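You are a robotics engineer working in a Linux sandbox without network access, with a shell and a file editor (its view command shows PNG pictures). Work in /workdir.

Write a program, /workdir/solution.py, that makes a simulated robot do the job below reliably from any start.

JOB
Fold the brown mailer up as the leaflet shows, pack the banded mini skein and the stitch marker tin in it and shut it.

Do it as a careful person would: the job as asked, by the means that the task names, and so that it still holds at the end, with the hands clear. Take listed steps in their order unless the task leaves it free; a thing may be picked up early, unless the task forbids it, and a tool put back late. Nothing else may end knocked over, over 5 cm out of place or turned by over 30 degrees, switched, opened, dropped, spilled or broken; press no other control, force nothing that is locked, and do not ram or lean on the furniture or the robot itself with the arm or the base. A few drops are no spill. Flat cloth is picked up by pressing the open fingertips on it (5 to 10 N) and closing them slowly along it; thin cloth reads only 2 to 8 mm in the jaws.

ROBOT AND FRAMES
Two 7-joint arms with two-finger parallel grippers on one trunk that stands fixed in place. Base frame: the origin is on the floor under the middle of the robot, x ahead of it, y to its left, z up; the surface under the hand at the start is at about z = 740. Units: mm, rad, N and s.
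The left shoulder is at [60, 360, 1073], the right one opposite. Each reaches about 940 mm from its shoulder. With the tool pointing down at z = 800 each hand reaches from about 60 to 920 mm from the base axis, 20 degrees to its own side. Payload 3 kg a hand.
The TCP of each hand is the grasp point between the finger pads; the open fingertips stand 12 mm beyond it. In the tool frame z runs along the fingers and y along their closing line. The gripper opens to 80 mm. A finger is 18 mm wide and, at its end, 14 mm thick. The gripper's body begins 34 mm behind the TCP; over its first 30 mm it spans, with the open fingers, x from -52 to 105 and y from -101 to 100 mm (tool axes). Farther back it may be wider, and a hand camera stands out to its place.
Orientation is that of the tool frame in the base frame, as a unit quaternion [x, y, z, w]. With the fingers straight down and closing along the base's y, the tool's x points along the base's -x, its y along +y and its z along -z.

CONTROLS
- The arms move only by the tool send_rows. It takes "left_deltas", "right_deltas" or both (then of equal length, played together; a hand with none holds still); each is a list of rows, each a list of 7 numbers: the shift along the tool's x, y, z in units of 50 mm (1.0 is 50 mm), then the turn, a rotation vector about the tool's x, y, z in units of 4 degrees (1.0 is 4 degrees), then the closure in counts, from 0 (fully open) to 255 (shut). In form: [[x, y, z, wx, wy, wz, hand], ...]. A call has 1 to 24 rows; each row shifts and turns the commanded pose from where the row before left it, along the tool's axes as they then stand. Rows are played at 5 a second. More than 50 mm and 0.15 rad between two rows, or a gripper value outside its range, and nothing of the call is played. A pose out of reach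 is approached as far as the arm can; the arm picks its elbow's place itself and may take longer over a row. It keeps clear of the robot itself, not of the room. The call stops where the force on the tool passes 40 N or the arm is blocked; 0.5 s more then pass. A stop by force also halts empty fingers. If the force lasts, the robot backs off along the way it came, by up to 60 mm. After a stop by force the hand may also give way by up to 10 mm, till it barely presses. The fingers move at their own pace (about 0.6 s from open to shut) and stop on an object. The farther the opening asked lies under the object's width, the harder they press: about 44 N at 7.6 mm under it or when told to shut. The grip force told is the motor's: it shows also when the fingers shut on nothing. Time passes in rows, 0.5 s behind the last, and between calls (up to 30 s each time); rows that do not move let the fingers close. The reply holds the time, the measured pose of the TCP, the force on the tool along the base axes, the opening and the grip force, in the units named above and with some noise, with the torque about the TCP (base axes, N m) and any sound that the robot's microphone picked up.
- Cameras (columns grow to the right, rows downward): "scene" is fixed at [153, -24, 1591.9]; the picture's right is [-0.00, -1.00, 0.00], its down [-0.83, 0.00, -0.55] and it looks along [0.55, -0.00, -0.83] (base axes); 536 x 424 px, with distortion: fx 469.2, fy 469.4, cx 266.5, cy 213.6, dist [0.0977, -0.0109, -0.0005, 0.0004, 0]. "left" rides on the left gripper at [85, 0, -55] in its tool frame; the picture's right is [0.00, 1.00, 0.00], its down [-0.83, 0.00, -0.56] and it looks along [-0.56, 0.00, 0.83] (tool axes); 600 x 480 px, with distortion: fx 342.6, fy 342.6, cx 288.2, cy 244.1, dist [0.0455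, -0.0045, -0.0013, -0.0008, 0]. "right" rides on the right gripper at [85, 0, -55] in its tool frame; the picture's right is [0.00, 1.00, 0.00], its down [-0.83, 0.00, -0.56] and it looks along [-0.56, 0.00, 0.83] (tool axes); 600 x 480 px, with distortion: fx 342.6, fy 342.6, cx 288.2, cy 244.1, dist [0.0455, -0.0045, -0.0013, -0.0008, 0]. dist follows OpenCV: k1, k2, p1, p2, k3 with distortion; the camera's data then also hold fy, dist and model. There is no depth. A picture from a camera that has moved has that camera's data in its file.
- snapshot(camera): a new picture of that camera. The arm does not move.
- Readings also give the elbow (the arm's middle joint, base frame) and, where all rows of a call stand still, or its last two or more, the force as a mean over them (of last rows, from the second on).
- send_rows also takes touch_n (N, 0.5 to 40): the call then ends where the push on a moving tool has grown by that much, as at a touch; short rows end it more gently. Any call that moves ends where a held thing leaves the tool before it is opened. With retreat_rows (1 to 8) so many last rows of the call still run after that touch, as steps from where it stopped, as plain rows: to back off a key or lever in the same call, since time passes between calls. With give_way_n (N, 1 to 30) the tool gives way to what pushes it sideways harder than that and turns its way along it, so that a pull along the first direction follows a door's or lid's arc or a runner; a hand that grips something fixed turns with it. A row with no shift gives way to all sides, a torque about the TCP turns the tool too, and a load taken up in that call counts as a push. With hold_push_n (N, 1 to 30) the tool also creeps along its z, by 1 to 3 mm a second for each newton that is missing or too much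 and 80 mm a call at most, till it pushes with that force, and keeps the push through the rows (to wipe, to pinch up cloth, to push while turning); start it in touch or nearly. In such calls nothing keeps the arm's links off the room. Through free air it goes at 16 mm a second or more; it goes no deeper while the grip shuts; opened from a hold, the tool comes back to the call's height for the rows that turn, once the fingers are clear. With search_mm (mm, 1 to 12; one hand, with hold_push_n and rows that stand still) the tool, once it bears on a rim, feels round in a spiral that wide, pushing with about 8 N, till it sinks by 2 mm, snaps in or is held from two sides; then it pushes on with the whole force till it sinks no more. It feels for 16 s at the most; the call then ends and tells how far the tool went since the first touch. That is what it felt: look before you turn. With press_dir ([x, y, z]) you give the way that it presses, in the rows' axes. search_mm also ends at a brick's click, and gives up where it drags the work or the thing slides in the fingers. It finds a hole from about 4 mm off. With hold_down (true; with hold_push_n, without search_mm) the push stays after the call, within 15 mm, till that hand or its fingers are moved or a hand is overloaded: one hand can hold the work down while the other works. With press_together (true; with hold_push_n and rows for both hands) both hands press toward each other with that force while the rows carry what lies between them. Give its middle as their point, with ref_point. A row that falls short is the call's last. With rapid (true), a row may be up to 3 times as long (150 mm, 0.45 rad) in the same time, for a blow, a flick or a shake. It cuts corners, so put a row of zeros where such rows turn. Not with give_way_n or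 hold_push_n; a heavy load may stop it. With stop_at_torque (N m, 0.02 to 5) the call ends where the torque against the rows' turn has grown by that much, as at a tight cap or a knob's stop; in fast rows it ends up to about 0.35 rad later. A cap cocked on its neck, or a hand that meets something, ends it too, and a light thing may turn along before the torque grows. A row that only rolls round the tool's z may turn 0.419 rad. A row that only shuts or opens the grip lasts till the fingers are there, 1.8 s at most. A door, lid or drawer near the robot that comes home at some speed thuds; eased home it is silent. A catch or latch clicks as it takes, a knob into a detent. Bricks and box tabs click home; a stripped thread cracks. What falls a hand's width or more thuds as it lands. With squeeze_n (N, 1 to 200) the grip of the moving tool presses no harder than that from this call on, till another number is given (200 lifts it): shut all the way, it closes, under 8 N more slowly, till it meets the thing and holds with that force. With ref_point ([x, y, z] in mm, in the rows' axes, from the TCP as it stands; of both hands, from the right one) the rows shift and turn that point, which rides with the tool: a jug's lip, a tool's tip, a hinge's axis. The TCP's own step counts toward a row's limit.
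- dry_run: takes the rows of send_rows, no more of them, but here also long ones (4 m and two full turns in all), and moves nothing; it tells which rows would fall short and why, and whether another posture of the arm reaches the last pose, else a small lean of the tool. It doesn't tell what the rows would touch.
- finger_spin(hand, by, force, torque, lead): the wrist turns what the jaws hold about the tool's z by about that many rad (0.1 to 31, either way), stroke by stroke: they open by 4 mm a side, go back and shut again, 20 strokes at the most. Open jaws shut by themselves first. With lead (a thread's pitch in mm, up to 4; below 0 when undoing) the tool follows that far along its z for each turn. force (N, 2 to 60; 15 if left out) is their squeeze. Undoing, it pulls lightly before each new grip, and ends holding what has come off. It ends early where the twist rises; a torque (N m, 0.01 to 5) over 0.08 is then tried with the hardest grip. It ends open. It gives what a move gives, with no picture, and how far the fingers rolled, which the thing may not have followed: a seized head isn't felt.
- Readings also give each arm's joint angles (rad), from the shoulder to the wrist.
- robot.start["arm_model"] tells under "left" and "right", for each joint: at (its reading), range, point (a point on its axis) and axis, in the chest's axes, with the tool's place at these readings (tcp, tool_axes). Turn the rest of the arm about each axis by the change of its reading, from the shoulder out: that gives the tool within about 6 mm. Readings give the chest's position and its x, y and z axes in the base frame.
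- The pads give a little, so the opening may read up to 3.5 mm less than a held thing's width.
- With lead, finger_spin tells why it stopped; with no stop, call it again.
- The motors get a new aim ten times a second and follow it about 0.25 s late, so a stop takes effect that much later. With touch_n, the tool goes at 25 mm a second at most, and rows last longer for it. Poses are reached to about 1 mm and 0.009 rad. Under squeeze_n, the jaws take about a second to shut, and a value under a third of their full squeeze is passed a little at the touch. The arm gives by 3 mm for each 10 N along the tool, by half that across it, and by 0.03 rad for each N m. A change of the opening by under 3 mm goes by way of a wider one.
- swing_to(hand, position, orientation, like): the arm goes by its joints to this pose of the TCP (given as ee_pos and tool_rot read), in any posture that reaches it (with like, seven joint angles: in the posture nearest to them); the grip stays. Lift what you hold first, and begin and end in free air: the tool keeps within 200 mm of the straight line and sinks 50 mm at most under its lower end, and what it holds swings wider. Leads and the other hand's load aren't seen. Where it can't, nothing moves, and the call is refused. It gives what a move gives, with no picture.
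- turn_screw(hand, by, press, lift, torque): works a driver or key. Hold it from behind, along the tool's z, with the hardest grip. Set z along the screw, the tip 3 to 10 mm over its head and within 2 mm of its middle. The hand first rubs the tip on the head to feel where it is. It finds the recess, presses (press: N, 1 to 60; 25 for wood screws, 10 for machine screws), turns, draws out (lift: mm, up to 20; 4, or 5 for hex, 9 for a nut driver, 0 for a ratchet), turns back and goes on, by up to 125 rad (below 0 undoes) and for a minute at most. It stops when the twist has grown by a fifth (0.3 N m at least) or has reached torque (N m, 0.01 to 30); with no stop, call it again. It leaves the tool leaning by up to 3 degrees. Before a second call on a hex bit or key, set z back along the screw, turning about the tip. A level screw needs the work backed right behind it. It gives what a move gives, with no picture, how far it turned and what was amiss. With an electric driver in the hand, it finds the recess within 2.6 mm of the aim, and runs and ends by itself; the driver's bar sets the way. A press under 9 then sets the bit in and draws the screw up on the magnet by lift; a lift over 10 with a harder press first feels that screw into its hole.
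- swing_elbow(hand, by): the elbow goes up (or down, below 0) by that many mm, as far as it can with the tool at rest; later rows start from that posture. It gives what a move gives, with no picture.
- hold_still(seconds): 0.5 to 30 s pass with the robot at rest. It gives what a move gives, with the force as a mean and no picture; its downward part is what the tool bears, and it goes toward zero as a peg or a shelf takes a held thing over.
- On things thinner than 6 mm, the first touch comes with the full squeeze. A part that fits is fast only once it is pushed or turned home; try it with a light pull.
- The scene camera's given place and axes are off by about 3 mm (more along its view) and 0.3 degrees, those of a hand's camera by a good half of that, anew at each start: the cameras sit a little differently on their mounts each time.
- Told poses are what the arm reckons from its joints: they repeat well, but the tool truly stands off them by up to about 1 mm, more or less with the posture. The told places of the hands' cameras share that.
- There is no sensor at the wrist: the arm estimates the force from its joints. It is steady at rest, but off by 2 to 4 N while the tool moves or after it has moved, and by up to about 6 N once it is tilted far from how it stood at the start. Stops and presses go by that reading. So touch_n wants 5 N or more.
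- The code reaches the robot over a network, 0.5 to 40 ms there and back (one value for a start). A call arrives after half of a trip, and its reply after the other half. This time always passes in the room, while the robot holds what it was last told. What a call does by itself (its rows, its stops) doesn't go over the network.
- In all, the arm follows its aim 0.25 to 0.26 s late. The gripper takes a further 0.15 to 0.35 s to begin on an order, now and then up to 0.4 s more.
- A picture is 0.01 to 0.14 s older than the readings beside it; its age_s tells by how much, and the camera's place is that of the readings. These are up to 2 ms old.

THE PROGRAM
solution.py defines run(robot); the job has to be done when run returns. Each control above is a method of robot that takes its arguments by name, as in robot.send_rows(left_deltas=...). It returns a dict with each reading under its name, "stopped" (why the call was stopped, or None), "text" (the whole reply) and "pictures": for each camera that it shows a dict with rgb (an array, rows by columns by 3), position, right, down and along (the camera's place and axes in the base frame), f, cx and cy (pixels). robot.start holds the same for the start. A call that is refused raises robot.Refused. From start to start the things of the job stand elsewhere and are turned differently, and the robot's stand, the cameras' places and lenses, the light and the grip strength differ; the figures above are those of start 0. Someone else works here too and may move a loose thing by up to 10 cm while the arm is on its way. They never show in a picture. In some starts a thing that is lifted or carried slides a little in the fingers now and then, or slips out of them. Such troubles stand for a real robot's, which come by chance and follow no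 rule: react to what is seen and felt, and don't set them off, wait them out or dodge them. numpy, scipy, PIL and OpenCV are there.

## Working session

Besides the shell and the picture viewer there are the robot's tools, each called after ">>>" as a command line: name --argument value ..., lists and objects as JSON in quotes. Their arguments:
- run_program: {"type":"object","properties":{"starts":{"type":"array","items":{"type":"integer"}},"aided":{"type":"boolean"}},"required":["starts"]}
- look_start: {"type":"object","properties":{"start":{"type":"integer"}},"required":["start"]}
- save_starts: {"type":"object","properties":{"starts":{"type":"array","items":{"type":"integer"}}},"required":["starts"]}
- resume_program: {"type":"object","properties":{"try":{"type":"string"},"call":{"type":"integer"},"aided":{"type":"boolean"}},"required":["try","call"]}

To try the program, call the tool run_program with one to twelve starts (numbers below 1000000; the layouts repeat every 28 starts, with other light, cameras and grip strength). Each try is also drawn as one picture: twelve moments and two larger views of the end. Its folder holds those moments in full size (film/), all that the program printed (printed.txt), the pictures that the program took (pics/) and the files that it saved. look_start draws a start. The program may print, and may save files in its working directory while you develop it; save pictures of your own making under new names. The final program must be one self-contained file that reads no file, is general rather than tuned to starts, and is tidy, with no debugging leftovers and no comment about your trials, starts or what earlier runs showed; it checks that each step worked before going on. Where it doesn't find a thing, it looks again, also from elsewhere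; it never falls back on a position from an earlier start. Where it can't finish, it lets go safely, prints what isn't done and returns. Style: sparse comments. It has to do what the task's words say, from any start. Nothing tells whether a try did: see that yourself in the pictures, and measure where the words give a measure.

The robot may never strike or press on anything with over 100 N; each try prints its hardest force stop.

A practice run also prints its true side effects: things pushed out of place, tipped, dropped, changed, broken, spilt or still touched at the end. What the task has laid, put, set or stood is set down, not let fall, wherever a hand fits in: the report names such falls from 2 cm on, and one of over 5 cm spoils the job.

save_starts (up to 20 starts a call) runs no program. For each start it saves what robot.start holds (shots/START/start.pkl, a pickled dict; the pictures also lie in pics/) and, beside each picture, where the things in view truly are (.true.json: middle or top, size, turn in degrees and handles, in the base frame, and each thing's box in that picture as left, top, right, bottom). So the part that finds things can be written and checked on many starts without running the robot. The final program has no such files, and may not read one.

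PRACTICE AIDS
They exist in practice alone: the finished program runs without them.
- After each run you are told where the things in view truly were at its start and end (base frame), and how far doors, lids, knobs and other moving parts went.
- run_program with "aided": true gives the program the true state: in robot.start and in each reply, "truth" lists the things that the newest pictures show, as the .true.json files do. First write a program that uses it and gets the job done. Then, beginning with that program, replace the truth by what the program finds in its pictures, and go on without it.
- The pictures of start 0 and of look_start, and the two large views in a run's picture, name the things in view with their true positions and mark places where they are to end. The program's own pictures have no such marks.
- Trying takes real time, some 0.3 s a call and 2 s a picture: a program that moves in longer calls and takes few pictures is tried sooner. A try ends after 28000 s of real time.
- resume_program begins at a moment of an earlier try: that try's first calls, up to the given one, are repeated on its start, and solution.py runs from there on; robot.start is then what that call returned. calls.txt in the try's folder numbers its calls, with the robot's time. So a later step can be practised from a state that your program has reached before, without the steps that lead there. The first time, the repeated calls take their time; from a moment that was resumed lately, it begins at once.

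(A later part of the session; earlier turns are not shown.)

>>> run_program --starts '[332542,147519,34204,149145,589642,367071,197504,684285,796566,35583]'

```text
start 332542: the program ran to its end; ended at 503 s after 338 calls; force stops 1, the hardest at 40 N; side effects: none; picture: runs/101_start332542/film.png
truly, at the start (base frame, mm): brown mailer middle [610.0, -8.0, 741.0], turned -137.0 degrees; banded mini skein middle [751.0, 282.0, 752.0], turned -16.0 degrees; brown mailer inside top [613.0, -11.0, 743.0], turned -137.0 degrees; stitch marker tin middle [561.0, -300.0, 749.0], turned -149.0 degrees; brown mailer right inner wall middle [464.0, -144.0, 741.0], turned to 0.0 degrees (shut 90.0, open 0.0); brown mailer left front ear middle [635.0, 132.0, 741.0], turned to -0.0 degrees (shut 90.0, open 0.0); brown mailer right wall top middle [490.0, -120.0, 741.0], turned to -0.0 degrees (shut 90.0, open 0.0); brown mailer right back ear middle [585.0, -149.0, 741.0], turned to 0.0 degrees (shut 90.0, open 0.0); brown mailer right lid wing middle [650.0, -208.0, 741.0], turned to 0.0 degrees (shut 90.0, open 0.0); brown mailer right outer wall middle [517.0, -95.0, 741.0], turned to -0.0 degrees (shut 90.0, open 0.0); brown mailer left inner wall middle [757.0, 128.0, 741.0], turned to 0.0 degrees (shut 90.0, open 0.0); brown mailer left wall top middle [730.0, 103.0, 741.0], turned to 0.0 degrees (shut 90.0, open 0.0); brown mailer left outer wall middle [703.0, 78.0, 741.0], turned to -0.0 degrees (shut 90.0, open 0.0); brown mailer front wall middle [551.0, 56.0, 741.0], turned to 0.0 degrees (shut 90.0, open 0.0); brown mailer right front ear middle [468.0, -23.0, 741.0], turned to -0.0 degrees (shut 90.0, open 0.0); brown mailer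 left back ear middle [752.0, 6.0, 741.0], turned to 0.0 degrees (shut 90.0, open 0.0)
truly, at the end (base frame, mm): brown mailer middle [530.0, -169.0, 742.0], turned -114.0 degrees; banded mini skein middle [751.0, 282.0, 752.0], turned -16.0 degrees; brown mailer inside top [534.0, -171.0, 743.0], turned -114.0 degrees; stitch marker tin middle [486.0, 225.0, 749.0], turned -148.0 degrees; brown mailer left lid wing middle [732.0, -143.0, 742.0], turned to 0.0 degrees (shut 90.0, open 0.0); brown mailer left back ear middle [655.0, -101.0, 742.0], turned to 0.0 degrees (shut 90.0, open 0.0); brown mailer right lid wing middle [644.0, -338.0, 742.0], turned to 0.0 degrees (shut 90.0, open 0.0); brown mailer right back ear middle [562.0, -309.0, 742.0], turned to 0.8 degrees (shut 90.0, open 0.0); brown mailer left inner wall middle [612.0, 13.0, 742.0], turned to -0.0 degrees (shut 90.0, open 0.0); brown mailer left wall top middle [598.0, -20.0, 742.0], turned to 0.1 degrees (shut 90.0, open 0.0); brown mailer left outer wall middle [582.0, -54.0, 741.0], turned to -0.0 degrees (shut 90.0, open 0.0); brown mailer right inner wall middle [448.0, -352.0, 742.0], turned to -0.0 degrees (shut 90.0, open 0.0); brown mailer right wall top middle [463.0, -319.0, 742.0], turned to 0.1 degrees (shut 90.0, open 0.0); brown mailer right outer wall middle [478.0, -285.0, 741.0], turned to -0.0 degrees (shut 90.0, open 0.0); brown mailer lid middle [688.0, -241.0, 742.0], turned to 0.0 degrees (shut 90.0, open 0.0); brown mailer back wall middle [610.0, -205.0, 741.0], turned to 0.0 degrees (shut 90.0, open 0.0)
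truly, parts that move: brown mailer right inner wall turns from 90 (shut) to 0 (open) degrees: 0 at the start, 0 to 0 on the way, -0 at the end; brown mailer left front ear turns from 90 (shut) to 0 (open) degrees: -0 at the start, -0 to -0 on the way, -0 at the end; brown mailer right wall top turns from 90 (shut) to 0 (open) degrees: -0 at the start, -0 to 0.1 on the way, 0.1 at the end; brown mailer right back ear turns from 90 (shut) to 0 (open) degrees: 0 at the start, 0 to 0.8 on the way, 0.8 at the end; brown mailer right lid wing turns from 90 (shut) to 0 (open) degrees: 0 at the start, 0 to 0 on the way, 0 at the end; brown mailer right outer wall turns from 90 (shut) to 0 (open) degrees: -0 at the start, -0 to -0 on the way, -0 at the end; brown mailer left inner wall turns from 90 (shut) to 0 (open) degrees: 0 at the start, 0 to 0 on the way, -0 at the end; brown mailer left wall top turns from 90 (shut) to 0 (open) degrees: 0 at the start, 0 to 0.1 on the way, 0.1 at the end
Hitch: out of reach: row 13 (row 13: the arm is stretched; short by 6.0 mm and 0.035 rad)
Hitch: out of reach: row 13 (row 13: the arm is stretched; short by 6.0 mm and 0.035 rad)
Hitch: out of reach: row 13 (row 13: the arm is stretched; short by 7.0 mm and 0.035 rad)
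Hitch: out of reach: row 13 (row 13: the arm is stretched; short by 6.0 mm and 0.035 rad)
Hitch: out of reach: row 13 (row 13: the arm is stretched; short by 6.0 mm and 0.035 rad)
Hitch: out of reach: row 13 (row 13: the arm is stretched; short by 6.0 mm and 0.035 rad)
Hitch: out of reach: row 13 (row 13: the arm is stretched; short by 7.0 mm and 0.035 rad)
Hitch: out of reach: row 13 (row 13: the arm is stretched; short by 5.0 mm and 0.035 rad)
Not done: laying the blank out and all that follows it (it failed 8 times).

start 147519: the program ran to its end; ended at 782 s after 377 calls; force stops 0; side effects: none; picture: runs/101_start147519/film.png
truly, at the start (base frame, mm): brown mailer middle [569.0, -26.0, 741.0], turned -132.0 degrees; banded mini skein middle [824.0, 67.0, 752.0], turned -109.0 degrees; brown mailer inside top [572.0, -29.0, 743.0], turned -132.0 degrees; stitch marker tin middle [532.0, -251.0, 749.0], turned -83.0 degrees; brown mailer right lid wing middle [625.0, -222.0, 741.0], turned to 0.0 degrees (shut 90.0, open 0.0); brown mailer left front ear middle [582.0, 116.0, 741.0], turned to -0.0 degrees (shut 90.0, open 0.0); brown mailer right back ear middle [556.0, -168.0, 741.0], turned to 0.0 degrees (shut 90.0, open 0.0); brown mailer left inner wall middle [704.0, 122.0, 741.0], turned to 0.0 degrees (shut 90.0, open 0.0); brown mailer left wall top middle [679.0, 95.0, 741.0], turned to 0.0 degrees (shut 90.0, open 0.0); brown mailer right inner wall middle [434.0, -174.0, 741.0], turned to 0.0 degrees (shut 90.0, open 0.0); brown mailer left outer wall middle [655.0, 68.0, 741.0], turned to -0.0 degrees (shut 90.0, open 0.0); brown mailer right wall top middle [459.0, -147.0, 741.0], turned to 0.0 degrees (shut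 90.0, open 0.0); brown mailer right outer wall middle [484.0, -120.0, 741.0], turned to -0.0 degrees (shut 90.0, open 0.0); brown mailer front wall middle [505.0, 33.0, 741.0], turned to 0.0 degrees (shut 90.0, open 0.0); brown mailer lid middle [697.0, -143.0, 741.0], turned to -0.0 degrees (shut 90.0, open 0.0); brown mailer back wall middle [634.0, -85.0, 741.0], turned to -0.0 degrees (shut 90.0, open 0.0)
truly, at the end (base frame, mm): brown mailer middle [503.0, -152.0, 741.0], turned -101.0 degrees; brown mailer right wall top middle [485.0, -240.0, 809.0], turned to 90.2 degrees (shut 90.0, open 0.0); brown mailer left wall top middle [520.0, -63.0, 809.0], turned to 88.5 degrees (shut 90.0, open 0.0); brown mailer right front ear middle [455.0, -234.0, 774.0], turned to 89.5 degrees (shut 90.0, open 0.0); brown mailer right lid wing middle [488.0, -232.0, 782.0], turned to 92.3 degrees (shut 90.0, open 0.0); brown mailer right outer wall middle [485.0, -244.0, 775.0], turned to 89.6 degrees (shut 90.0, open 0.0); brown mailer left lid wing middle [520.0, -71.0, 782.0], turned to 89.1 degrees (shut 90.0, open 0.0); brown mailer right inner wall middle [486.0, -237.0, 776.0], turned to 89.2 degrees (shut 90.0, open 0.0); brown mailer left outer wall middle [521.0, -60.0, 775.0], turned to 89.6 degrees (shut 90.0, open 0.0); brown mailer left inner wall middle [519.0, -67.0, 776.0], turned to 90.8 degrees (shut 90.0, open 0.0); brown mailer lid middle [503.0, -152.0, 807.0], turned to 90.6 degrees (shut 90.0, open 0.0); brown mailer tuck flap middle [452.0, -142.0, 775.0], turned to 89.0 degrees (shut 90.0, open 0.0); brown mailer front wall middle [449.0, -141.0, 775.0], turned to 89.2 degrees (shut 90.0, open 0.0); brown mailer back wall middle [555.0, -162.0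, 775.0], turned to 91.1 degrees (shut 90.0, open 0.0)
truly, parts that move: brown mailer right lid wing turns from 90 (shut) to 0 (open) degrees: 0 at the start, -0.5 to 157.5 on the way, 92.3 at the end; brown mailer left front ear turns from 90 (shut) to 0 (open) degrees: -0 at the start, -34.1 to 157 on the way, 89.5 at the end; brown mailer right back ear turns from 90 (shut) to 0 (open) degrees: 0 at the start, 0 to 139.6 on the way, 89.5 at the end; brown mailer left inner wall turns from 90 (shut) to 0 (open) degrees: 0 at the start, 0 to 126.1 on the way, 90.8 at the end; brown mailer left wall top turns from 90 (shut) to 0 (open) degrees: 0 at the start, -4.1 to 90.1 on the way, 88.5 at the end; brown mailer right inner wall turns from 90 (shut) to 0 (open) degrees: 0 at the start, 0 to 105.3 on the way, 89.2 at the end; brown mailer left outer wall turns from 90 (shut) to 0 (open) degrees: -0 at the start, -0.4 to 90.5 on the way, 89.6 at the end; brown mailer right wall top turns from 90 (shut) to 0 (open) degrees: 0 at the start, -3.9 to 93.6 on the way, 90.2 at the end
The mailer is folded, packed and shut.

start 34204: the program ran to its end; ended at 797 s after 392 calls; force stops 0; side effects: banded mini skein was let fall 3 cm into its place; picture: runs/101_start34204/film.png
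truly, at the start (base frame, mm): brown mailer middle [601.0, -8.0, 741.0], turned -145.0 degrees; banded mini skein middle [797.0, 259.0, 752.0], turned 124.0 degrees; brown mailer inside top [603.0, -11.0, 743.0], turned -145.0 degrees; stitch marker tin middle [421.0, -228.0, 749.0], turned -130.0 degrees; brown mailer right lid wing middle [611.0, -211.0, 741.0], turned to 0.0 degrees (shut 90.0, open 0.0); brown mailer lid middle [699.0, -151.0, 741.0], turned to -0.0 degrees (shut 90.0, open 0.0); brown mailer tuck flap middle [746.0, -218.0, 741.0], turned to -0.0 degrees (shut 90.0, open 0.0); brown mailer right back ear middle [556.0, -143.0, 741.0], turned to 0.0 degrees (shut 90.0, open 0.0); brown mailer back wall middle [650.0, -80.0, 741.0], turned to -0.0 degrees (shut 90.0, open 0.0); brown mailer left lid wing middle [787.0, -90.0, 741.0], turned to 0.0 degrees (shut 90.0, open 0.0); brown mailer left front ear middle [645.0, 128.0, 741.0], turned to -0.0 degrees (shut 90.0, open 0.0); brown mailer right outer wall middle [496.0, -80.0, 741.0], turned to -0.0 degrees (shut 90.0, open 0.0); brown mailer right wall top middle [466.0, -101.0, 741.0], turned to 0.0 degrees (shut 90.0, open 0.0); mailer leaflet middle [938.0, -260.0, 873.0], turned -134.0 degrees; brown mailer left back ear middle [743.0, -14.0, 741.0], turned to 0.0 degrees (shut 90.0, open 0.0); brown mailer right inner wall middle [436.0, -122.0, 741.0], turned to 0.0 degrees (shut 90.0, open 0.0)
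truly, at the end (base frame, mm): brown mailer right wall top middle [478.0, -243.0, 809.0], turned to 88.4 degrees (shut 90.0, open 0.0); brown mailer left wall top middle [515.0, -67.0, 809.0], turned to 88.8 degrees (shut 90.0, open 0.0); brown mailer right lid wing middle [483.0, -235.0, 781.0], turned to 92.7 degrees (shut 90.0, open 0.0); brown mailer right outer wall middle [477.0, -247.0, 775.0], turned to 89.6 degrees (shut 90.0, open 0.0); brown mailer right inner wall middle [479.0, -240.0, 776.0], turned to 91.0 degrees (shut 90.0, open 0.0); brown mailer left outer wall middle [515.0, -63.0, 775.0], turned to 89.6 degrees (shut 90.0, open 0.0); brown mailer left lid wing middle [516.0, -77.0, 781.0], turned to 93.0 degrees (shut 90.0, open 0.0); brown mailer left inner wall middle [514.0, -70.0, 776.0], turned to 90.6 degrees (shut 90.0, open 0.0); brown mailer lid middle [498.0, -155.0, 806.0], turned to 92.6 degrees (shut 90.0, open 0.0); brown mailer front wall middle [443.0, -144.0, 775.0], turned to 90.0 degrees (shut 90.0, open 0.0); brown mailer tuck flap middle [447.0, -145.0, 774.0], turned to 86.9 degrees (shut 90.0, open 0.0); brown mailer back wall middle [549.0, -166.0, 775.0], turned to 89.9 degrees (shut 90.0, open 0.0)
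truly, parts that move: brown mailer right lid wing turns from 90 (shut) to 0 (open) degrees: 0 at the start, -1 to 158.2 on the way, 92.7 at the end; brown mailer lid turns from 90 (shut) to 0 (open) degrees: -0 at the start, -13.8 to 92.7 on the way, 92.6 at the end; brown mailer tuck flap turns from 90 (shut) to 0 (open) degrees: -0 at the start, -10.1 to 117.1 on the way, 86.9 at the end; brown mailer right back ear turns from 90 (shut) to 0 (open) degrees: 0 at the start, 0 to 139.6 on the way, 89.5 at the end; brown mailer back wall turns from 90 (shut) to 0 (open) degrees: -0 at the start, -0 to 132 on the way, 89.9 at the end; brown mailer left lid wing turns from 90 (shut) to 0 (open) degrees: 0 at the start, 0 to 158.7 on the way, 93 at the end; brown mailer left front ear turns from 90 (shut) to 0 (open) degrees: -0 at the start, -44.9 to 158.5 on the way, 89.5 at the end; brown mailer right outer wall turns from 90 (shut) to 0 (open) degrees: -0 at the start, -0 to 90.5 on the way, 89.6 at the end
Hitch: the skein is not in the fingers
The mailer is folded, packed and shut.

start 149145: the program ran to its end; ended at 747 s after 361 calls; force stops 0; side effects: none; picture: runs/101_start149145/film.png
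truly, at the start (base frame, mm): brown mailer middle [562.0, -142.0, 741.0], turned -156.0 degrees; banded mini skein middle [847.0, 32.0, 752.0], turned -63.0 degrees; brown mailer inside top [564.0, -146.0, 743.0], turned -156.0 degrees; stitch marker tin middle [314.0, -255.0, 749.0], turned 8.0 degrees; brown mailer right lid wing middle [536.0, -344.0, 741.0], turned to 0.0 degrees (shut 90.0, open 0.0); brown mailer left front ear middle [630.0, -17.0, 741.0], turned to -0.0 degrees (shut 90.0, open 0.0); brown mailer right back ear middle [494.0, -267.0, 741.0], turned to 0.0 degrees (shut 90.0, open 0.0); brown mailer tuck flap middle [667.0, -375.0, 741.0], turned to -0.0 degrees (shut 90.0, open 0.0); brown mailer front wall middle [526.0, -63.0, 741.0], turned to 0.0 degrees (shut 90.0, open 0.0); brown mailer lid middle [633.0, -300.0, 741.0], turned to -0.0 degrees (shut 90.0, open 0.0); brown mailer back wall middle [598.0, -222.0, 741.0], turned to -0.0 degrees (shut 90.0, open 0.0); brown mailer left outer wall middle [678.0, -90.0, 741.0], turned to -0.0 degrees (shut 90.0, open 0.0); brown mailer left wall top middle [711.0, -75.0, 741.0], turned to 0.0 degrees (shut 90.0, open 0.0); brown mailer left inner wall middle [744.0, -60.0, 741.0], turned to 0.0 degrees (shut 90.0, open 0.0); brown mailer right wall top middle [413.0, -210.0, 741.0], turned to 0.0 degrees (shut 90.0, open 0.0); brown mailer right outer wall middle [446.0, -194.0, 741.0], turned to -0.0 degrees (shut 90.0, open 0.0)
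truly, at the end (base frame, mm): brown mailer right wall top middle [475.0, -244.0, 809.0], turned to 89.4 degrees (shut 90.0, open 0.0); brown mailer left wall top middle [504.0, -66.0, 809.0], turned to 89.7 degrees (shut 90.0, open 0.0); brown mailer right lid wing middle [480.0, -236.0, 782.0], turned to 90.7 degrees (shut 90.0, open 0.0); brown mailer right outer wall middle [474.0, -247.0, 775.0], turned to 89.6 degrees (shut 90.0, open 0.0); brown mailer right inner wall middle [476.0, -240.0, 776.0], turned to 90.0 degrees (shut 90.0, open 0.0); brown mailer left outer wall middle [504.0, -62.0, 775.0], turned to 89.6 degrees (shut 90.0, open 0.0); brown mailer left lid wing middle [506.0, -76.0, 782.0], turned to 94.4 degrees (shut 90.0, open 0.0); brown mailer left inner wall middle [503.0, -69.0, 776.0], turned to 89.7 degrees (shut 90.0, open 0.0); brown mailer lid middle [492.0, -155.0, 807.0], turned to 92.9 degrees (shut 90.0, open 0.0); brown mailer front wall middle [436.0, -146.0, 775.0], turned to 89.6 degrees (shut 90.0, open 0.0); brown mailer tuck flap middle [440.0, -147.0, 775.0], turned to 86.6 degrees (shut 90.0, open 0.0); brown mailer back wall middle [543.0, -163.0, 775.0], turned to 89.2 degrees (shut 90.0, open 0.0)
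truly, parts that move: brown mailer right lid wing turns from 90 (shut) to 0 (open) degrees: 0 at the start, -1.4 to 160.8 on the way, 90.7 at the end; brown mailer left front ear turns from 90 (shut) to 0 (open) degrees: -0 at the start, -32.1 to 157.8 on the way, 89.5 at the end; brown mailer right back ear turns from 90 (shut) to 0 (open) degrees: 0 at the start, -3.8 to 138.7 on the way, 89.5 at the end; brown mailer tuck flap turns from 90 (shut) to 0 (open) degrees: -0 at the start, -10.8 to 117.8 on the way, 86.6 at the end; brown mailer front wall turns from 90 (shut) to 0 (open) degrees: 0 at the start, 0 to 149.4 on the way, 89.6 at the end; brown mailer lid turns from 90 (shut) to 0 (open) degrees: -0 at the start, -20 to 92.9 on the way, 92.9 at the end; brown mailer back wall turns from 90 (shut) to 0 (open) degrees: -0 at the start, -0 to 137.4 on the way, 89.2 at the end; brown mailer left outer wall turns from 90 (shut) to 0 (open) degrees: -0 at the start, -0 to 90.5 on the way, 89.6 at the end
The mailer is folded, packed and shut.

start 589642: the program ran to its end; ended at 850 s after 420 calls; force stops 1, the hardest at 40 N; side effects: banded mini skein was let fall 3 cm into its place; picture: runs/101_start589642/film.png
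truly, at the start (base frame, mm): brown mailer middle [407.0, -76.0, 741.0], turned -114.0 degrees; banded mini skein middle [643.0, 253.0, 752.0], turned -144.0 degrees; brown mailer inside top [411.0, -77.0, 743.0], turned -114.0 degrees; stitch marker tin middle [433.0, -323.0, 749.0], turned -76.0 degrees; brown mailer right lid wing middle [521.0, -244.0, 741.0], turned to 0.0 degrees (shut 90.0, open 0.0); brown mailer right back ear middle [439.0, -215.0, 741.0], turned to 0.0 degrees (shut 90.0, open 0.0); brown mailer left inner wall middle [489.0, 107.0, 741.0], turned to 0.0 degrees (shut 90.0, open 0.0); brown mailer left wall top middle [474.0, 74.0, 741.0], turned to 0.0 degrees (shut 90.0, open 0.0); brown mailer left back ear middle [532.0, -7.0, 741.0], turned to 0.0 degrees (shut 90.0, open 0.0); brown mailer left outer wall middle [459.0, 40.0, 741.0], turned to -0.0 degrees (shut 90.0, open 0.0); brown mailer tuck flap middle [640.0, -181.0, 741.0], turned to -0.0 degrees (shut 90.0, open 0.0); brown mailer lid middle [565.0, -147.0, 741.0], turned to -0.0 degrees (shut 90.0, open 0.0); brown mailer right inner wall middle [325.0, -258.0, 741.0], turned to 0.0 degrees (shut 90.0, open 0.0); brown mailer left lid wing middle [609.0, -50.0, 741.0], turned to 0.0 degrees (shut 90.0, open 0.0); brown mailer right wall top middle [340.0, -225.0, 741.0], turned to 0.0 degrees (shut 90.0, open 0.0); brown mailer right outer wall middle [355.0, -192.0, 741.0], turned to -0.0 degrees (shut 90.0, open 0.0)
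truly, at the end (base frame, mm): brown mailer right wall top middle [471.0, -239.0, 809.0], turned to 89.0 degrees (shut 90.0, open 0.0); brown mailer left wall top middle [503.0, -62.0, 809.0], turned to 88.3 degrees (shut 90.0, open 0.0); brown mailer right lid wing middle [476.0, -232.0, 782.0], turned to 89.1 degrees (shut 90.0, open 0.0); brown mailer right outer wall middle [470.0, -243.0, 775.0], turned to 89.6 degrees (shut 90.0, open 0.0); brown mailer right inner wall middle [471.0, -236.0, 776.0], turned to 90.4 degrees (shut 90.0, open 0.0); brown mailer left lid wing middle [505.0, -72.0, 782.0], turned to 92.1 degrees (shut 90.0, open 0.0); brown mailer left outer wall middle [504.0, -59.0, 775.0], turned to 89.6 degrees (shut 90.0, open 0.0); brown mailer left inner wall middle [503.0, -66.0, 776.0], turned to 91.1 degrees (shut 90.0, open 0.0); brown mailer lid middle [490.0, -151.0, 807.0], turned to 93.2 degrees (shut 90.0, open 0.0); brown mailer front wall middle [434.0, -141.0, 775.0], turned to 89.7 degrees (shut 90.0, open 0.0); brown mailer tuck flap middle [438.0, -142.0, 775.0], turned to 86.2 degrees (shut 90.0, open 0.0); brown mailer back wall middle [541.0, -161.0, 775.0], turned to 88.9 degrees (shut 90.0, open 0.0); mailer leaflet middle [852.0, 14.0, 873.0], turned -88.0 degrees
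truly, parts that move: brown mailer right lid wing turns from 90 (shut) to 0 (open) degrees: 0 at the start, -1.4 to 157.5 on the way, 89.1 at the end; brown mailer right back ear turns from 90 (shut) to 0 (open) degrees: 0 at the start, 0 to 140.5 on the way, 89.5 at the end; brown mailer left inner wall turns from 90 (shut) to 0 (open) degrees: 0 at the start, 0 to 125.4 on the way, 91.1 at the end; brown mailer left wall top turns from 90 (shut) to 0 (open) degrees: 0 at the start, -2.5 to 89.7 on the way, 88.3 at the end; brown mailer left back ear turns from 90 (shut) to 0 (open) degrees: 0 at the start, 0 to 142.4 on the way, 89.5 at the end; brown mailer left outer wall turns from 90 (shut) to 0 (open) degrees: -0 at the start, -0 to 90.5 on the way, 89.6 at the end; brown mailer tuck flap turns from 90 (shut) to 0 (open) degrees: -0 at the start, -10.3 to 115.7 on the way, 86.2 at the end; brown mailer lid turns from 90 (shut) to 0 (open) degrees: -0 at the start, -16 to 93.2 on the way, 93.2 at the end
Hitch: the skein is not gripped where it should be
The mailer is folded, packed and shut.

start 367071: the program ran to its end; ended at 789 s after 377 calls; force stops 0; side effects: none; picture: runs/101_start367071/film.png
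truly, at the start (base frame, mm): brown mailer middle [560.0, -138.0, 741.0], turned -46.0 degrees; banded mini skein middle [636.0, 141.0, 752.0], turned -55.0 degrees; brown mailer inside top [563.0, -135.0, 743.0], turned -46.0 degrees; stitch marker tin middle [349.0, -221.0, 749.0], turned 142.0 degrees; brown mailer left lid wing middle [610.0, 60.0, 741.0], turned to 0.0 degrees (shut 90.0, open 0.0); brown mailer front wall middle [498.0, -199.0, 741.0], turned to 0.0 degrees (shut 90.0, open 0.0); brown mailer right front ear middle [578.0, -279.0, 741.0], turned to -0.0 degrees (shut 90.0, open 0.0); brown mailer tuck flap middle [743.0, 41.0, 741.0], turned to -0.0 degrees (shut 90.0, open 0.0); brown mailer lid middle [684.0, -17.0, 741.0], turned to -0.0 degrees (shut 90.0, open 0.0); brown mailer left back ear middle [542.0, 4.0, 741.0], turned to 0.0 degrees (shut 90.0, open 0.0); brown mailer left front ear middle [419.0, -116.0, 741.0], turned to -0.0 degrees (shut 90.0, open 0.0); brown mailer right outer wall middle [649.0, -229.0, 741.0], turned to -0.0 degrees (shut 90.0, open 0.0); brown mailer back wall middle [623.0, -77.0, 741.0], turned to -0.0 degrees (shut 90.0, open 0.0); brown mailer right wall top middle [674.0, -255.0, 741.0], turned to 0.0 degrees (shut 90.0, open 0.0); brown mailer right inner wall middle [700.0, -281.0, 741.0], turned to 0.0 degrees (shut 90.0, open 0.0); brown mailer left wall top middle [446.0, -20.0, 741.0], turned to -0.0 degrees (shut 90.0, open 0.0)
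truly, at the end (base frame, mm): brown mailer right wall top middle [475.0, -243.0, 809.0], turned to 90.3 degrees (shut 90.0, open 0.0); brown mailer left wall top middle [506.0, -65.0, 809.0], turned to 90.2 degrees (shut 90.0, open 0.0); brown mailer right lid wing middle [480.0, -234.0, 782.0], turned to 92.5 degrees (shut 90.0, open 0.0); brown mailer left front ear middle [475.0, -60.0, 774.0], turned to 89.5 degrees (shut 90.0, open 0.0); brown mailer right outer wall middle [475.0, -246.0, 775.0], turned to 89.6 degrees (shut 90.0, open 0.0); brown mailer left lid wing middle [507.0, -73.0, 782.0], turned to 89.1 degrees (shut 90.0, open 0.0); brown mailer right inner wall middle [476.0, -239.0, 776.0], turned to 89.1 degrees (shut 90.0, open 0.0); brown mailer left outer wall middle [506.0, -62.0, 775.0], turned to 89.6 degrees (shut 90.0, open 0.0); brown mailer left inner wall middle [505.0, -69.0, 776.0], turned to 89.2 degrees (shut 90.0, open 0.0); brown mailer lid middle [493.0, -154.0, 807.0], turned to 92.2 degrees (shut 90.0, open 0.0); brown mailer tuck flap middle [441.0, -145.0, 775.0], turned to 87.3 degrees (shut 90.0, open 0.0); brown mailer front wall middle [436.0, -145.0, 775.0], turned to 88.5 degrees (shut 90.0, open 0.0); brown mailer back wall middle [544.0, -163.0, 775.0], turned to 89.5 degrees (shut 90.0, open 0.0)
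truly, parts that move: brown mailer left lid wing turns from 90 (shut) to 0 (open) degrees: 0 at the start, 0 to 159.1 on the way, 89.1 at the end; brown mailer front wall turns from 90 (shut) to 0 (open) degrees: 0 at the start, 0 to 149.2 on the way, 88.5 at the end; brown mailer right front ear turns from 90 (shut) to 0 (open) degrees: -0 at the start, -31.4 to 160.9 on the way, 89.5 at the end; brown mailer tuck flap turns from 90 (shut) to 0 (open) degrees: -0 at the start, -11.4 to 118.3 on the way, 87.3 at the end; brown mailer lid turns from 90 (shut) to 0 (open) degrees: -0 at the start, -17.7 to 92.2 on the way, 92.2 at the end; brown mailer left back ear turns from 90 (shut) to 0 (open) degrees: 0 at the start, -0.3 to 142.8 on the way, 89.5 at the end; brown mailer left front ear turns from 90 (shut) to 0 (open) degrees: -0 at the start, -31.4 to 156.9 on the way, 89.5 at the end; brown mailer right outer wall turns from 90 (shut) to 0 (open) degrees: -0 at the start, -0 to 90.9 on the way, 89.6 at the end
The mailer is folded, packed and shut.

start 197504: the program ran to its end; ended at 776 s after 375 calls; force stops 0; side effects: banded mini skein was let fall 2 cm into its place; picture: runs/101_start197504/film.png
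truly, at the start (base frame, mm): brown mailer middle [605.0, 14.0, 741.0], turned -133.0 degrees; banded mini skein middle [871.0, 212.0, 752.0], turned -46.0 degrees; brown mailer inside top [608.0, 11.0, 743.0], turned -133.0 degrees; stitch marker tin middle [367.0, -235.0, 749.0], turned 20.0 degrees; brown mailer right lid wing middle [659.0, -183.0, 741.0], turned to 0.0 degrees (shut 90.0, open 0.0); brown mailer right back ear middle [590.0, -128.0, 741.0], turned to 0.0 degrees (shut 90.0, open 0.0); brown mailer lid middle [732.0, -105.0, 741.0], turned to -0.0 degrees (shut 90.0, open 0.0); brown mailer tuck flap middle [792.0, -161.0, 741.0], turned to -0.0 degrees (shut 90.0, open 0.0); brown mailer back wall middle [669.0, -46.0, 741.0], turned to -0.0 degrees (shut 90.0, open 0.0); brown mailer left front ear middle [620.0, 156.0, 741.0], turned to -0.0 degrees (shut 90.0, open 0.0); brown mailer right outer wall middle [518.0, -79.0, 741.0], turned to -0.0 degrees (shut 90.0, open 0.0); brown mailer right wall top middle [493.0, -106.0, 741.0], turned to 0.0 degrees (shut 90.0, open 0.0); mailer leaflet middle [944.0, -252.0, 873.0], turned -138.0 degrees; brown mailer front wall middle [541.0, 73.0, 741.0], turned to 0.0 degrees (shut 90.0, open 0.0); brown mailer right inner wall middle [468.0, -133.0, 741.0], turned to 0.0 degrees (shut 90.0, open 0.0); brown mailer left lid wing middle [804.0, -27.0, 741.0], turned to 0.0 degrees (shut 90.0, open 0.0)
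truly, at the end (base frame, mm): brown mailer right wall top middle [478.0, -243.0, 809.0], turned to 88.9 degrees (shut 90.0, open 0.0); brown mailer left wall top middle [503.0, -64.0, 809.0], turned to 88.8 degrees (shut 90.0, open 0.0); brown mailer right lid wing middle [482.0, -235.0, 782.0], turned to 91.5 degrees (shut 90.0, open 0.0); brown mailer right outer wall middle [478.0, -246.0, 775.0], turned to 89.6 degrees (shut 90.0, open 0.0); brown mailer right inner wall middle [479.0, -239.0, 776.0], turned to 90.5 degrees (shut 90.0, open 0.0); brown mailer left lid wing middle [505.0, -74.0, 782.0], turned to 91.8 degrees (shut 90.0, open 0.0); brown mailer left outer wall middle [504.0, -61.0, 775.0], turned to 89.6 degrees (shut 90.0, open 0.0); brown mailer left inner wall middle [503.0, -68.0, 776.0], turned to 90.6 degrees (shut 90.0, open 0.0); brown mailer lid middle [493.0, -154.0, 807.0], turned to 92.4 degrees (shut 90.0, open 0.0); brown mailer front wall middle [437.0, -146.0, 775.0], turned to 89.8 degrees (shut 90.0, open 0.0); brown mailer tuck flap middle [440.0, -147.0, 775.0], turned to 87.1 degrees (shut 90.0, open 0.0); brown mailer back wall middle [544.0, -161.0, 775.0], turned to 89.6 degrees (shut 90.0, open 0.0)
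truly, parts that move: brown mailer right lid wing turns from 90 (shut) to 0 (open) degrees: 0 at the start, -1.4 to 158 on the way, 91.5 at the end; brown mailer right back ear turns from 90 (shut) to 0 (open) degrees: 0 at the start, -1.7 to 139 on the way, 89.5 at the end; brown mailer lid turns from 90 (shut) to 0 (open) degrees: -0 at the start, -17.6 to 92.4 on the way, 92.4 at the end; brown mailer tuck flap turns from 90 (shut) to 0 (open) degrees: -0 at the start, -10.8 to 116.9 on the way, 87.1 at the end; brown mailer back wall turns from 90 (shut) to 0 (open) degrees: -0 at the start, -0.1 to 135.7 on the way, 89.6 at the end; brown mailer left front ear turns from 90 (shut) to 0 (open) degrees: -0 at the start, -33.9 to 157.8 on the way, 89.5 at the end; brown mailer right outer wall turns from 90 (shut) to 0 (open) degrees: -0 at the start, -0 to 90.6 on the way, 89.6 at the end; brown mailer right wall top turns from 90 (shut) to 0 (open) degrees: 0 at the start, -4 to 90.3 on the way, 88.9 at the end
The mailer is folded, packed and shut.

start 684285: the program ran to its end; ended at 768 s after 371 calls; force stops 0; side effects: none; picture: runs/101_start684285/film.png
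truly, at the start (base frame, mm): brown mailer middle [448.0, 319.0, 741.0], turned -60.0 degrees; banded mini skein middle [392.0, 658.0, 752.0], turned 38.0 degrees; brown mailer inside top [452.0, 321.0, 743.0], turned -60.0 degrees; stitch marker tin middle [613.0, 5.0, 749.0], turned 104.0 degrees; brown mailer left inner wall middle [348.0, 492.0, 741.0], turned to 0.0 degrees (shut 90.0, open 0.0); brown mailer left wall top middle [366.0, 461.0, 741.0], turned to 0.0 degrees (shut 90.0, open 0.0); brown mailer left outer wall middle [384.0, 429.0, 741.0], turned to -0.0 degrees (shut 90.0, open 0.0); brown mailer left back ear middle [465.0, 461.0, 741.0], turned to 0.0 degrees (shut 90.0, open 0.0); brown mailer left front ear middle [317.0, 374.0, 741.0], turned to -0.0 degrees (shut 90.0, open 0.0); brown mailer left lid wing middle [544.0, 499.0, 741.0], turned to 0.0 degrees (shut 90.0, open 0.0); brown mailer right front ear middle [431.0, 177.0, 741.0], turned to -0.0 degrees (shut 90.0, open 0.0); brown mailer right inner wall middle [549.0, 146.0, 741.0], turned to 0.0 degrees (shut 90.0, open 0.0); brown mailer right wall top middle [531.0, 178.0, 741.0], turned to 0.0 degrees (shut 90.0, open 0.0); pink toddler t-shirt middle [430.0, 823.0, 762.0], its own corners (two of the hem, then the upper outer ends) [[486.0, 868.0, 756.0], [483.0, 836.0, 741.0], [427.0, 851.0, 741.0], [484.0, 719.0, 741.0]], the middle of its top edge [395.0, 807.0, 744.0], 23% lying open; brown mailer right outer wall middle [512.0, 209.0, 741.0], turned to -0.0 degrees (shut 90.0, open 0.0); brown mailer back wall middle [524.0, 363.0, 741.0], turned to -0.0 degrees (shut 90.0, open 0.0)
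truly, at the end (base frame, mm): brown mailer left wall top middle [472.0, 263.0, 809.0], turned to 89.4 degrees (shut 90.0, open 0.0); brown mailer right wall top middle [509.0, 86.0, 809.0], turned to 89.3 degrees (shut 90.0, open 0.0); brown mailer left lid wing middle [477.0, 256.0, 783.0], turned to 89.1 degrees (shut 90.0, open 0.0); brown mailer left outer wall middle [472.0, 266.0, 775.0], turned to 89.6 degrees (shut 90.0, open 0.0); brown mailer left inner wall middle [473.0, 259.0, 776.0], turned to 90.0 degrees (shut 90.0, open 0.0); brown mailer right lid wing middle [510.0, 96.0, 783.0], turned to 93.0 degrees (shut 90.0, open 0.0); brown mailer right outer wall middle [510.0, 83.0, 775.0], turned to 89.6 degrees (shut 90.0, open 0.0); brown mailer right inner wall middle [508.0, 90.0, 776.0], turned to 90.1 degrees (shut 90.0, open 0.0); brown mailer lid middle [493.0, 175.0, 807.0], turned to 91.9 degrees (shut 90.0, open 0.0); brown mailer tuck flap middle [441.0, 164.0, 776.0], turned to 87.6 degrees (shut 90.0, open 0.0); brown mailer front wall middle [438.0, 163.0, 775.0], turned to 89.6 degrees (shut 90.0, open 0.0); brown mailer back wall middle [544.0, 186.0, 775.0], turned to 89.4 degrees (shut 90.0, open 0.0)
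truly, parts that move: brown mailer left inner wall turns from 90 (shut) to 0 (open) degrees: 0 at the start, 0 to 130.4 on the way, 90 at the end; brown mailer left wall top turns from 90 (shut) to 0 (open) degrees: 0 at the start, -4.1 to 90.7 on the way, 89.4 at the end; brown mailer left outer wall turns from 90 (shut) to 0 (open) degrees: -0 at the start, -0 to 90.5 on the way, 89.6 at the end; brown mailer left back ear turns from 90 (shut) to 0 (open) degrees: 0 at the start, -1.2 to 139.9 on the way, 89.5 at the end; brown mailer left front ear turns from 90 (shut) to 0 (open) degrees: -0 at the start, -33.9 to 158.1 on the way, 89.5 at the end; brown mailer left lid wing turns from 90 (shut) to 0 (open) degrees: 0 at the start, -1.7 to 158.4 on the way, 89.1 at the end; brown mailer right front ear turns from 90 (shut) to 0 (open) degrees: -0 at the start, -33.9 to 159.2 on the way, 89.5 at the end; brown mailer right inner wall turns from 90 (shut) to 0 (open) degrees: 0 at the start, 0 to 117.4 on the way, 90.1 at the end
The mailer is folded, packed and shut.

start 796566: the program ran to its end; ended at 760 s after 369 calls; force stops 1, the hardest at 40 N; side effects: none; picture: runs/101_start796566/film.png
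truly, at the start (base frame, mm): brown mailer middle [532.0, 30.0, 741.0], turned -29.0 degrees; banded mini skein middle [449.0, 350.0, 752.0], turned 85.0 degrees; brown mailer inside top [534.0, 33.0, 743.0], turned -29.0 degrees; stitch marker tin middle [475.0, -300.0, 749.0], turned 66.0 degrees; brown mailer left lid wing middle [521.0, 233.0, 741.0], turned to 0.0 degrees (shut 90.0, open 0.0); brown mailer lid middle [615.0, 182.0, 741.0], turned to -0.0 degrees (shut 90.0, open 0.0); brown mailer tuck flap middle [655.0, 254.0, 741.0], turned to -0.0 degrees (shut 90.0, open 0.0); brown mailer left back ear middle [473.0, 160.0, 741.0], turned to 0.0 degrees (shut 90.0, open 0.0); brown mailer back wall middle [574.0, 107.0, 741.0], turned to -0.0 degrees (shut 90.0, open 0.0); brown mailer right lid wing middle [709.0, 130.0, 741.0], turned to 0.0 degrees (shut 90.0, open 0.0); brown mailer left outer wall middle [420.0, 91.0, 741.0], turned to -0.0 degrees (shut 90.0, open 0.0); brown mailer left wall top middle [388.0, 108.0, 741.0], turned to -0.0 degrees (shut 90.0, open 0.0); brown mailer right back ear middle [673.0, 50.0, 741.0], turned to 0.0 degrees (shut 90.0, open 0.0); brown mailer left inner wall middle [356.0, 126.0, 741.0], turned to 0.0 degrees (shut 90.0, open 0.0); brown mailer right front ear middle [590.0, -101.0, 741.0], turned to -0.0 degrees (shut 90.0, open 0.0); brown mailer front wall middle [490.0, -47.0, 741.0], turned to 0.0 degrees (shut 90.0, open 0.0)
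truly, at the end (base frame, mm): brown mailer right wall top middle [481.0, -221.0, 809.0], turned to 88.8 degrees (shut 90.0, open 0.0); brown mailer left wall top middle [512.0, -43.0, 809.0], turned to 89.2 degrees (shut 90.0, open 0.0); brown mailer right lid wing middle [486.0, -212.0, 782.0], turned to 92.6 degrees (shut 90.0, open 0.0); brown mailer right outer wall middle [480.0, -224.0, 775.0], turned to 89.6 degrees (shut 90.0, open 0.0); brown mailer right inner wall middle [482.0, -217.0, 776.0], turned to 90.6 degrees (shut 90.0, open 0.0); brown mailer left lid wing middle [513.0, -53.0, 782.0], turned to 92.8 degrees (shut 90.0, open 0.0); brown mailer left outer wall middle [512.0, -40.0, 775.0], turned to 89.6 degrees (shut 90.0, open 0.0); brown mailer left inner wall middle [511.0, -47.0, 776.0], turned to 90.2 degrees (shut 90.0, open 0.0); brown mailer lid middle [499.0, -132.0, 807.0], turned to 92.6 degrees (shut 90.0, open 0.0); brown mailer tuck flap middle [447.0, -123.0, 775.0], turned to 86.9 degrees (shut 90.0, open 0.0); brown mailer front wall middle [443.0, -123.0, 775.0], turned to 89.6 degrees (shut 90.0, open 0.0); brown mailer back wall middle [550.0, -141.0, 775.0], turned to 89.2 degrees (shut 90.0, open 0.0)
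truly, parts that move: brown mailer left lid wing turns from 90 (shut) to 0 (open) degrees: 0 at the start, 0 to 158.6 on the way, 92.8 at the end; brown mailer lid turns from 90 (shut) to 0 (open) degrees: -0 at the start, -12.6 to 92.6 on the way, 92.6 at the end; brown mailer tuck flap turns from 90 (shut) to 0 (open) degrees: -0 at the start, -9.8 to 117.1 on the way, 86.9 at the end; brown mailer left back ear turns from 90 (shut) to 0 (open) degrees: 0 at the start, 0 to 141.7 on the way, 89.5 at the end; brown mailer back wall turns from 90 (shut) to 0 (open) degrees: -0 at the start, -0 to 131.8 on the way, 89.2 at the end; brown mailer right lid wing turns from 90 (shut) to 0 (open) degrees: 0 at the start, -1.4 to 158.1 on the way, 92.6 at the end; brown mailer left outer wall turns from 90 (shut) to 0 (open) degrees: -0 at the start, -0 to 90.5 on the way, 89.6 at the end; brown mailer left wall top turns from 90 (shut) to 0 (open) degrees: -0 at the start, -4.1 to 94.9 on the way, 89.2 at the end
The mailer is folded, packed and shut.

start 35583: the program ran to its end; ended at 744 s after 363 calls; force stops 0; side effects: banded mini skein was let fall 3 cm into its place; picture: runs/101_start35583/film.png
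truly, at the start (base frame, mm): brown mailer middle [509.0, 68.0, 741.0], turned -83.0 degrees; banded mini skein middle [630.0, 311.0, 752.0], turned 154.0 degrees; brown mailer inside top [513.0, 68.0, 743.0], turned -83.0 degrees; stitch marker tin middle [525.0, -258.0, 749.0], turned 112.0 degrees; brown mailer left wall top middle [490.0, 230.0, 741.0], turned to 0.0 degrees (shut 90.0, open 0.0); brown mailer left inner wall middle [486.0, 266.0, 741.0], turned to 0.0 degrees (shut 90.0, open 0.0); brown mailer left back ear middle [582.0, 191.0, 741.0], turned to 0.0 degrees (shut 90.0, open 0.0); brown mailer left outer wall middle [495.0, 194.0, 741.0], turned to -0.0 degrees (shut 90.0, open 0.0); brown mailer left lid wing middle [669.0, 193.0, 741.0], turned to 0.0 degrees (shut 90.0, open 0.0); brown mailer left front ear middle [411.0, 171.0, 741.0], turned to -0.0 degrees (shut 90.0, open 0.0); brown mailer right inner wall middle [532.0, -131.0, 741.0], turned to 0.0 degrees (shut 90.0, open 0.0); brown mailer back wall middle [596.0, 78.0, 741.0], turned to -0.0 degrees (shut 90.0, open 0.0); brown mailer right wall top middle [528.0, -95.0, 741.0], turned to 0.0 degrees (shut 90.0, open 0.0); brown mailer lid middle [681.0, 87.0, 741.0], turned to -0.0 degrees (shut 90.0, open 0.0); brown mailer right outer wall middle [523.0, -59.0, 741.0], turned to -0.0 degrees (shut 90.0, open 0.0); brown mailer front wall middle [422.0, 58.0, 741.0], turned to 0.0 degrees (shut 90.0, open 0.0)
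truly, at the end (base frame, mm): brown mailer right wall top middle [478.0, -203.0, 809.0], turned to 89.9 degrees (shut 90.0, open 0.0); brown mailer left wall top middle [509.0, -25.0, 808.0], turned to 90.6 degrees (shut 90.0, open 0.0); brown mailer right front ear middle [447.0, -197.0, 775.0], turned to 89.5 degrees (shut 90.0, open 0.0); brown mailer right lid wing middle [483.0, -194.0, 783.0], turned to 92.4 degrees (shut 90.0, open 0.0); brown mailer left front ear middle [478.0, -19.0, 775.0], turned to 89.5 degrees (shut 90.0, open 0.0); brown mailer right outer wall middle [477.0, -206.0, 775.0], turned to 89.6 degrees (shut 90.0, open 0.0); brown mailer right inner wall middle [478.0, -199.0, 776.0], turned to 89.4 degrees (shut 90.0, open 0.0); brown mailer left lid wing middle [511.0, -35.0, 783.0], turned to 92.5 degrees (shut 90.0, open 0.0); brown mailer left outer wall middle [510.0, -22.0, 775.0], turned to 89.6 degrees (shut 90.0, open 0.0); brown mailer left inner wall middle [509.0, -29.0, 775.0], turned to 88.8 degrees (shut 90.0, open 0.0); brown mailer lid middle [497.0, -114.0, 807.0], turned to 92.3 degrees (shut 90.0, open 0.0); brown mailer tuck flap middle [444.0, -105.0, 776.0], turned to 87.0 degrees (shut 90.0, open 0.0); brown mailer front wall middle [439.0, -104.0, 775.0], turned to 87.5 degrees (shut 90.0, open 0.0); brown mailer back wall middle [547.0, -123.0, 775.0], turned to 88.8 degrees (shut 90.0, open 0.0)
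truly, parts that move: brown mailer left wall top turns from 90 (shut) to 0 (open) degrees: 0 at the start, -4.1 to 98.9 on the way, 90.6 at the end; brown mailer left inner wall turns from 90 (shut) to 0 (open) degrees: 0 at the start, 0 to 102.3 on the way, 88.8 at the end; brown mailer left back ear turns from 90 (shut) to 0 (open) degrees: 0 at the start, 0 to 141.7 on the way, 89.5 at the end; brown mailer left outer wall turns from 90 (shut) to 0 (open) degrees: -0 at the start, -0 to 90.4 on the way, 89.6 at the end; brown mailer left lid wing turns from 90 (shut) to 0 (open) degrees: 0 at the start, 0 to 157.9 on the way, 92.5 at the end; brown mailer left front ear turns from 90 (shut) to 0 (open) degrees: -0 at the start, -42.8 to 159.2 on the way, 89.5 at the end; brown mailer right inner wall turns from 90 (shut) to 0 (open) degrees: 0 at the start, 0 to 101.8 on the way, 89.4 at the end; brown mailer back wall turns from 90 (shut) to 0 (open) degrees: -0 at the start, -0 to 134 on the way, 88.8 at the end
The mailer is folded, packed and shut.
```

```bash
cd /workdir; grep -v "DRIFT\|let_go\|feel_table" runs/101_start332542/log.txt | sed -n '13,52p' | cut -c1-170; grep "passed its limit" runs/101_*/log.txt | cut -c1-130; grep -B7 -A1 "Hitch" runs/101_start34204/log.txt runs/101_start589642/log.txt -h | grep -v DRIFT| cut -c1-120
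```

```text
20 36s set_down r(487 227 5.3)w47.1  
21 37s set_down r(487 227 5.3)w68.1  
22 38s set_down r(488 226 29.2)w68.1  
24 44s stand l(427 438 289.4)w80.0 r(436 -390 290.9)w68.1  
25 45s stand l(434 425 289.5)w80.0 r(433 -426 291.4)w68.1  
29 54s slide l(670 154 40.5)w0.0 r(547 -172 39.9)w0.0  
32 55s cage l(670 155 9.0)w0.0 r(548 -173 7.0)w0.0  
33 56s cage l(670 154 4.3)w0.0 r(548 -173 3.8)w0.0  
38 66s cage l(670 154 0.8)w0.0 r(548 -172 0.5)w0.0  
39 67s cage l(669 146 1.4)w0.0 r(549 -163 1.6)w0.0  
40 71s cage l(583 129 1.0)w0.0 r(586 -202 0.6)w0.0  
41 76s cage l(547 40 1.0)w0.0 r(549 -291 2.3)w0.0  
42 78s cage l(529 -4 1.2)w0.0 r(532 -336 1.2)w0.0  
43 79s cage l(525 4 59.2)w0.0 r(535 -345 59.5)w0.0  
44 82s stand l(546 29 269.9)w80.0 r(415 -334 270.0)w79.9  
LOOK  x 531 y -169 yaw -114
49 88s bring l(740 -54 230.8)w80.0 r(589 -404 229.8)w79.9  left hand out of reach, approached as far as the arm can: row 13 (row 13: the arm is stretched; short by 6.0 mm
Hitch: out of reach: row 13 (row 13: the arm is stretched; short by 6.0 mm and 0.035 rad)
59 103s overview l(693 314 376.4)w80.0 r(687 -180 374.8)w79.9  
60 104s overview l(691 329 380.7)w80.0 r(691 -169 379.2)w79.9  
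64 109s overview l(410 402 379.9)w80.0 r(410 -169 380.9)w79.9  
68 116s stand l(434 426 290.4)w80.0 r(433 -426 290.5)w79.9  
71 122s slide l(522 5 39.9)w0.0 r(537 -343 41.0)w0.0  
74 124s cage l(523 5 9.1)w0.0 r(539 -343 9.0)w0.0  
75 125s cage l(523 6 4.5)w0.0 r(539 -343 4.7)w0.0  
80 135s cage l(523 6 1.3)w0.0 r(539 -344 0.9)w0.0  
81 136s cage l(526 -3 1.8)w0.0 r(535 -335 1.3)w0.0  
82 137s cage l(528 -5 1.2)w0.0 r(531 -336 0.9)w0.0  
83 138s cage l(525 5 60.3)w0.0 r(534 -344 60.4)w0.0  
84 141s stand l(548 30 269.3)w80.0 r(415 -333 270.2)w79.8  
LOOK  x 530 y -170 yaw -114
89 147s bring l(740 -56 230.7)w80.0 r(589 -404 230.7)w79.8  left hand out of reach, approached as far as the arm can: row 13 (row 13: the arm is stretched; short by 6.0 m
Hitch: out of reach: row 13 (row 13: the arm is stretched; short by 6.0 mm and 0.035 rad)
99 162s overview l(690 314 376.4)w80.0 r(687 -180 375.5)w79.8  
100 163s overview l(689 331 380.1)w80.0 r(690 -171 379.4)w79.8  
103 166s overview l(408 400 380.0)w80.0 r(411 -170 379.3)w79.8  
107 173s stand l(435 426 290.4)w80.0 r(433 -426 290.4)w79.8  
110 179s slide l(522 5 40.3)w0.0 r(537 -343 40.7)w0.0  
113 180s cage l(523 4 8.6)w0.0 r(539 -343 9.1)w0.0  
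114 181s cage l(523 5 4.5)w0.0 r(539 -344 5.2)w0.0  
runs/101_start332542/log.txt:195 304s feel_table r(538 -344 0.5)w3.9  stopped in row 13 (right hand): the force on the tool passed
runs/101_start589642/log.txt:155 308s feel_table r(464 -397 1.5)w13.6  stopped in row 11 (right hand): the force on the tool passe
runs/101_start796566/log.txt:155 316s feel_table r(467 -377 0.6)w0.8  stopped in row 11 (right hand): the force on the tool passed
241 481s stand r(304 -651 289.8)w80.0  
243 487s take l(775 286 120.3)w79.6  
245 489s take l(779 287 36.5)w48.6  
246 491s take l(779 287 6.0)w48.6  
247 495s take l(779 287 6.1)w0.0  
ASTRAY skein 0
249 496s take l(779 287 21.1)w0.0  
Hitch: the skein is not in the fingers
250 497s let_go l(779 287 21.0)w23.9  
--
STEP 7 packing the skein after call 252
253 499s stand r(304 -652 290.1)w79.8  
255 504s take l(607 230 61.3)w80.1  
257 506s take l(614 229 36.0)w49.0  
258 509s take l(614 230 6.5)w49.0  
259 512s take l(614 230 6.4)w0.0  
ASTRAY skein 48
Hitch: the skein is not gripped where it should be
261 513s let_go l(614 230 6.4)w24.1  
```

```bash
cd /workdir/dev; cat k5.py | head -50; sed -n 1,200p kin.py | grep -n "def \|class "; grep -h "^LOOK" -m1 ../runs/{089,099,101}*/log.txt | cut -c1-40 | tr '\n' ';'
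```

```text
import os; os.environ['OMP_NUM_THREADS']='1'
exec(open('/workdir/dev/env.py').read())
import kin
for x,y in ((500,-150),(480,-50),(530,-50),(480,-250),(530,-250)):
    M=Place([x,y,740],-98); r=kin.Fake(); a=Arms(r)
    a.travel({h: M.of(h).at([188,-68,270], down(-20, 15), 80) for h in HANDS})
    for h in HANDS: a.settle(h)
    r.log=[]
    Closer(a).lower(M,-20); r.report('%d %d'%(x,y))
7:def rod(a,t):
10:def fk(h,q):
17:def jac(h,q):
20:def trace(run):
27:def ik(h,q,p,R,n=12,like=None):
46:def balls(h,q):
54:class Fake:
56:    def __init__(s):
59:    def reply(s,**k):
65:    def hold_still(s,seconds): s.t+=seconds; return s.reply()
66:    def swing_to(s,hand,position,orientation,like=None):
70:    def send_rows(s,**k):
88:    def report(s,name):
LOOK  x 443 y -110 yaw -95;LOOK  x 414 y -29 yaw -94;LOOK  x 476 y -133 yaw -101;LOOK  x 450 y -69 yaw -100;LOOK  x 350 y -172 yaw -111;LOOK  x 464 y -112 yaw -99;LOOK  x 408 y -214 yaw -104;LOOK  x 400 y -105 yaw -99;LOOK  x 440 y -106 yaw -95;LOOK  x 399 y -108 yaw -99;LOOK  x 415 y -51 yaw -100;LOOK  x 464 y -131 yaw -99;LOOK  x 414 y -31 yaw -94;LOOK  x 434 y -92 yaw -101;LOOK  x 453 y -68 yaw -100;LOOK  x 473 y -130 yaw -100;LOOK  x 462 y -129 yaw -100;LOOK  x 481 y -166 yaw -98;LOOK  x 461 y -132 yaw -95;LOOK  x 531 y -169 yaw -114;LOOK  x 474 y -131 yaw -100;LOOK  x 459 y -112 yaw -99;LOOK  x 475 y -131 yaw -99;LOOK  x 414 y -125 yaw -98;LOOK  x 409 y -210 yaw -105;LOOK  x 463 y -113 yaw -99;
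```

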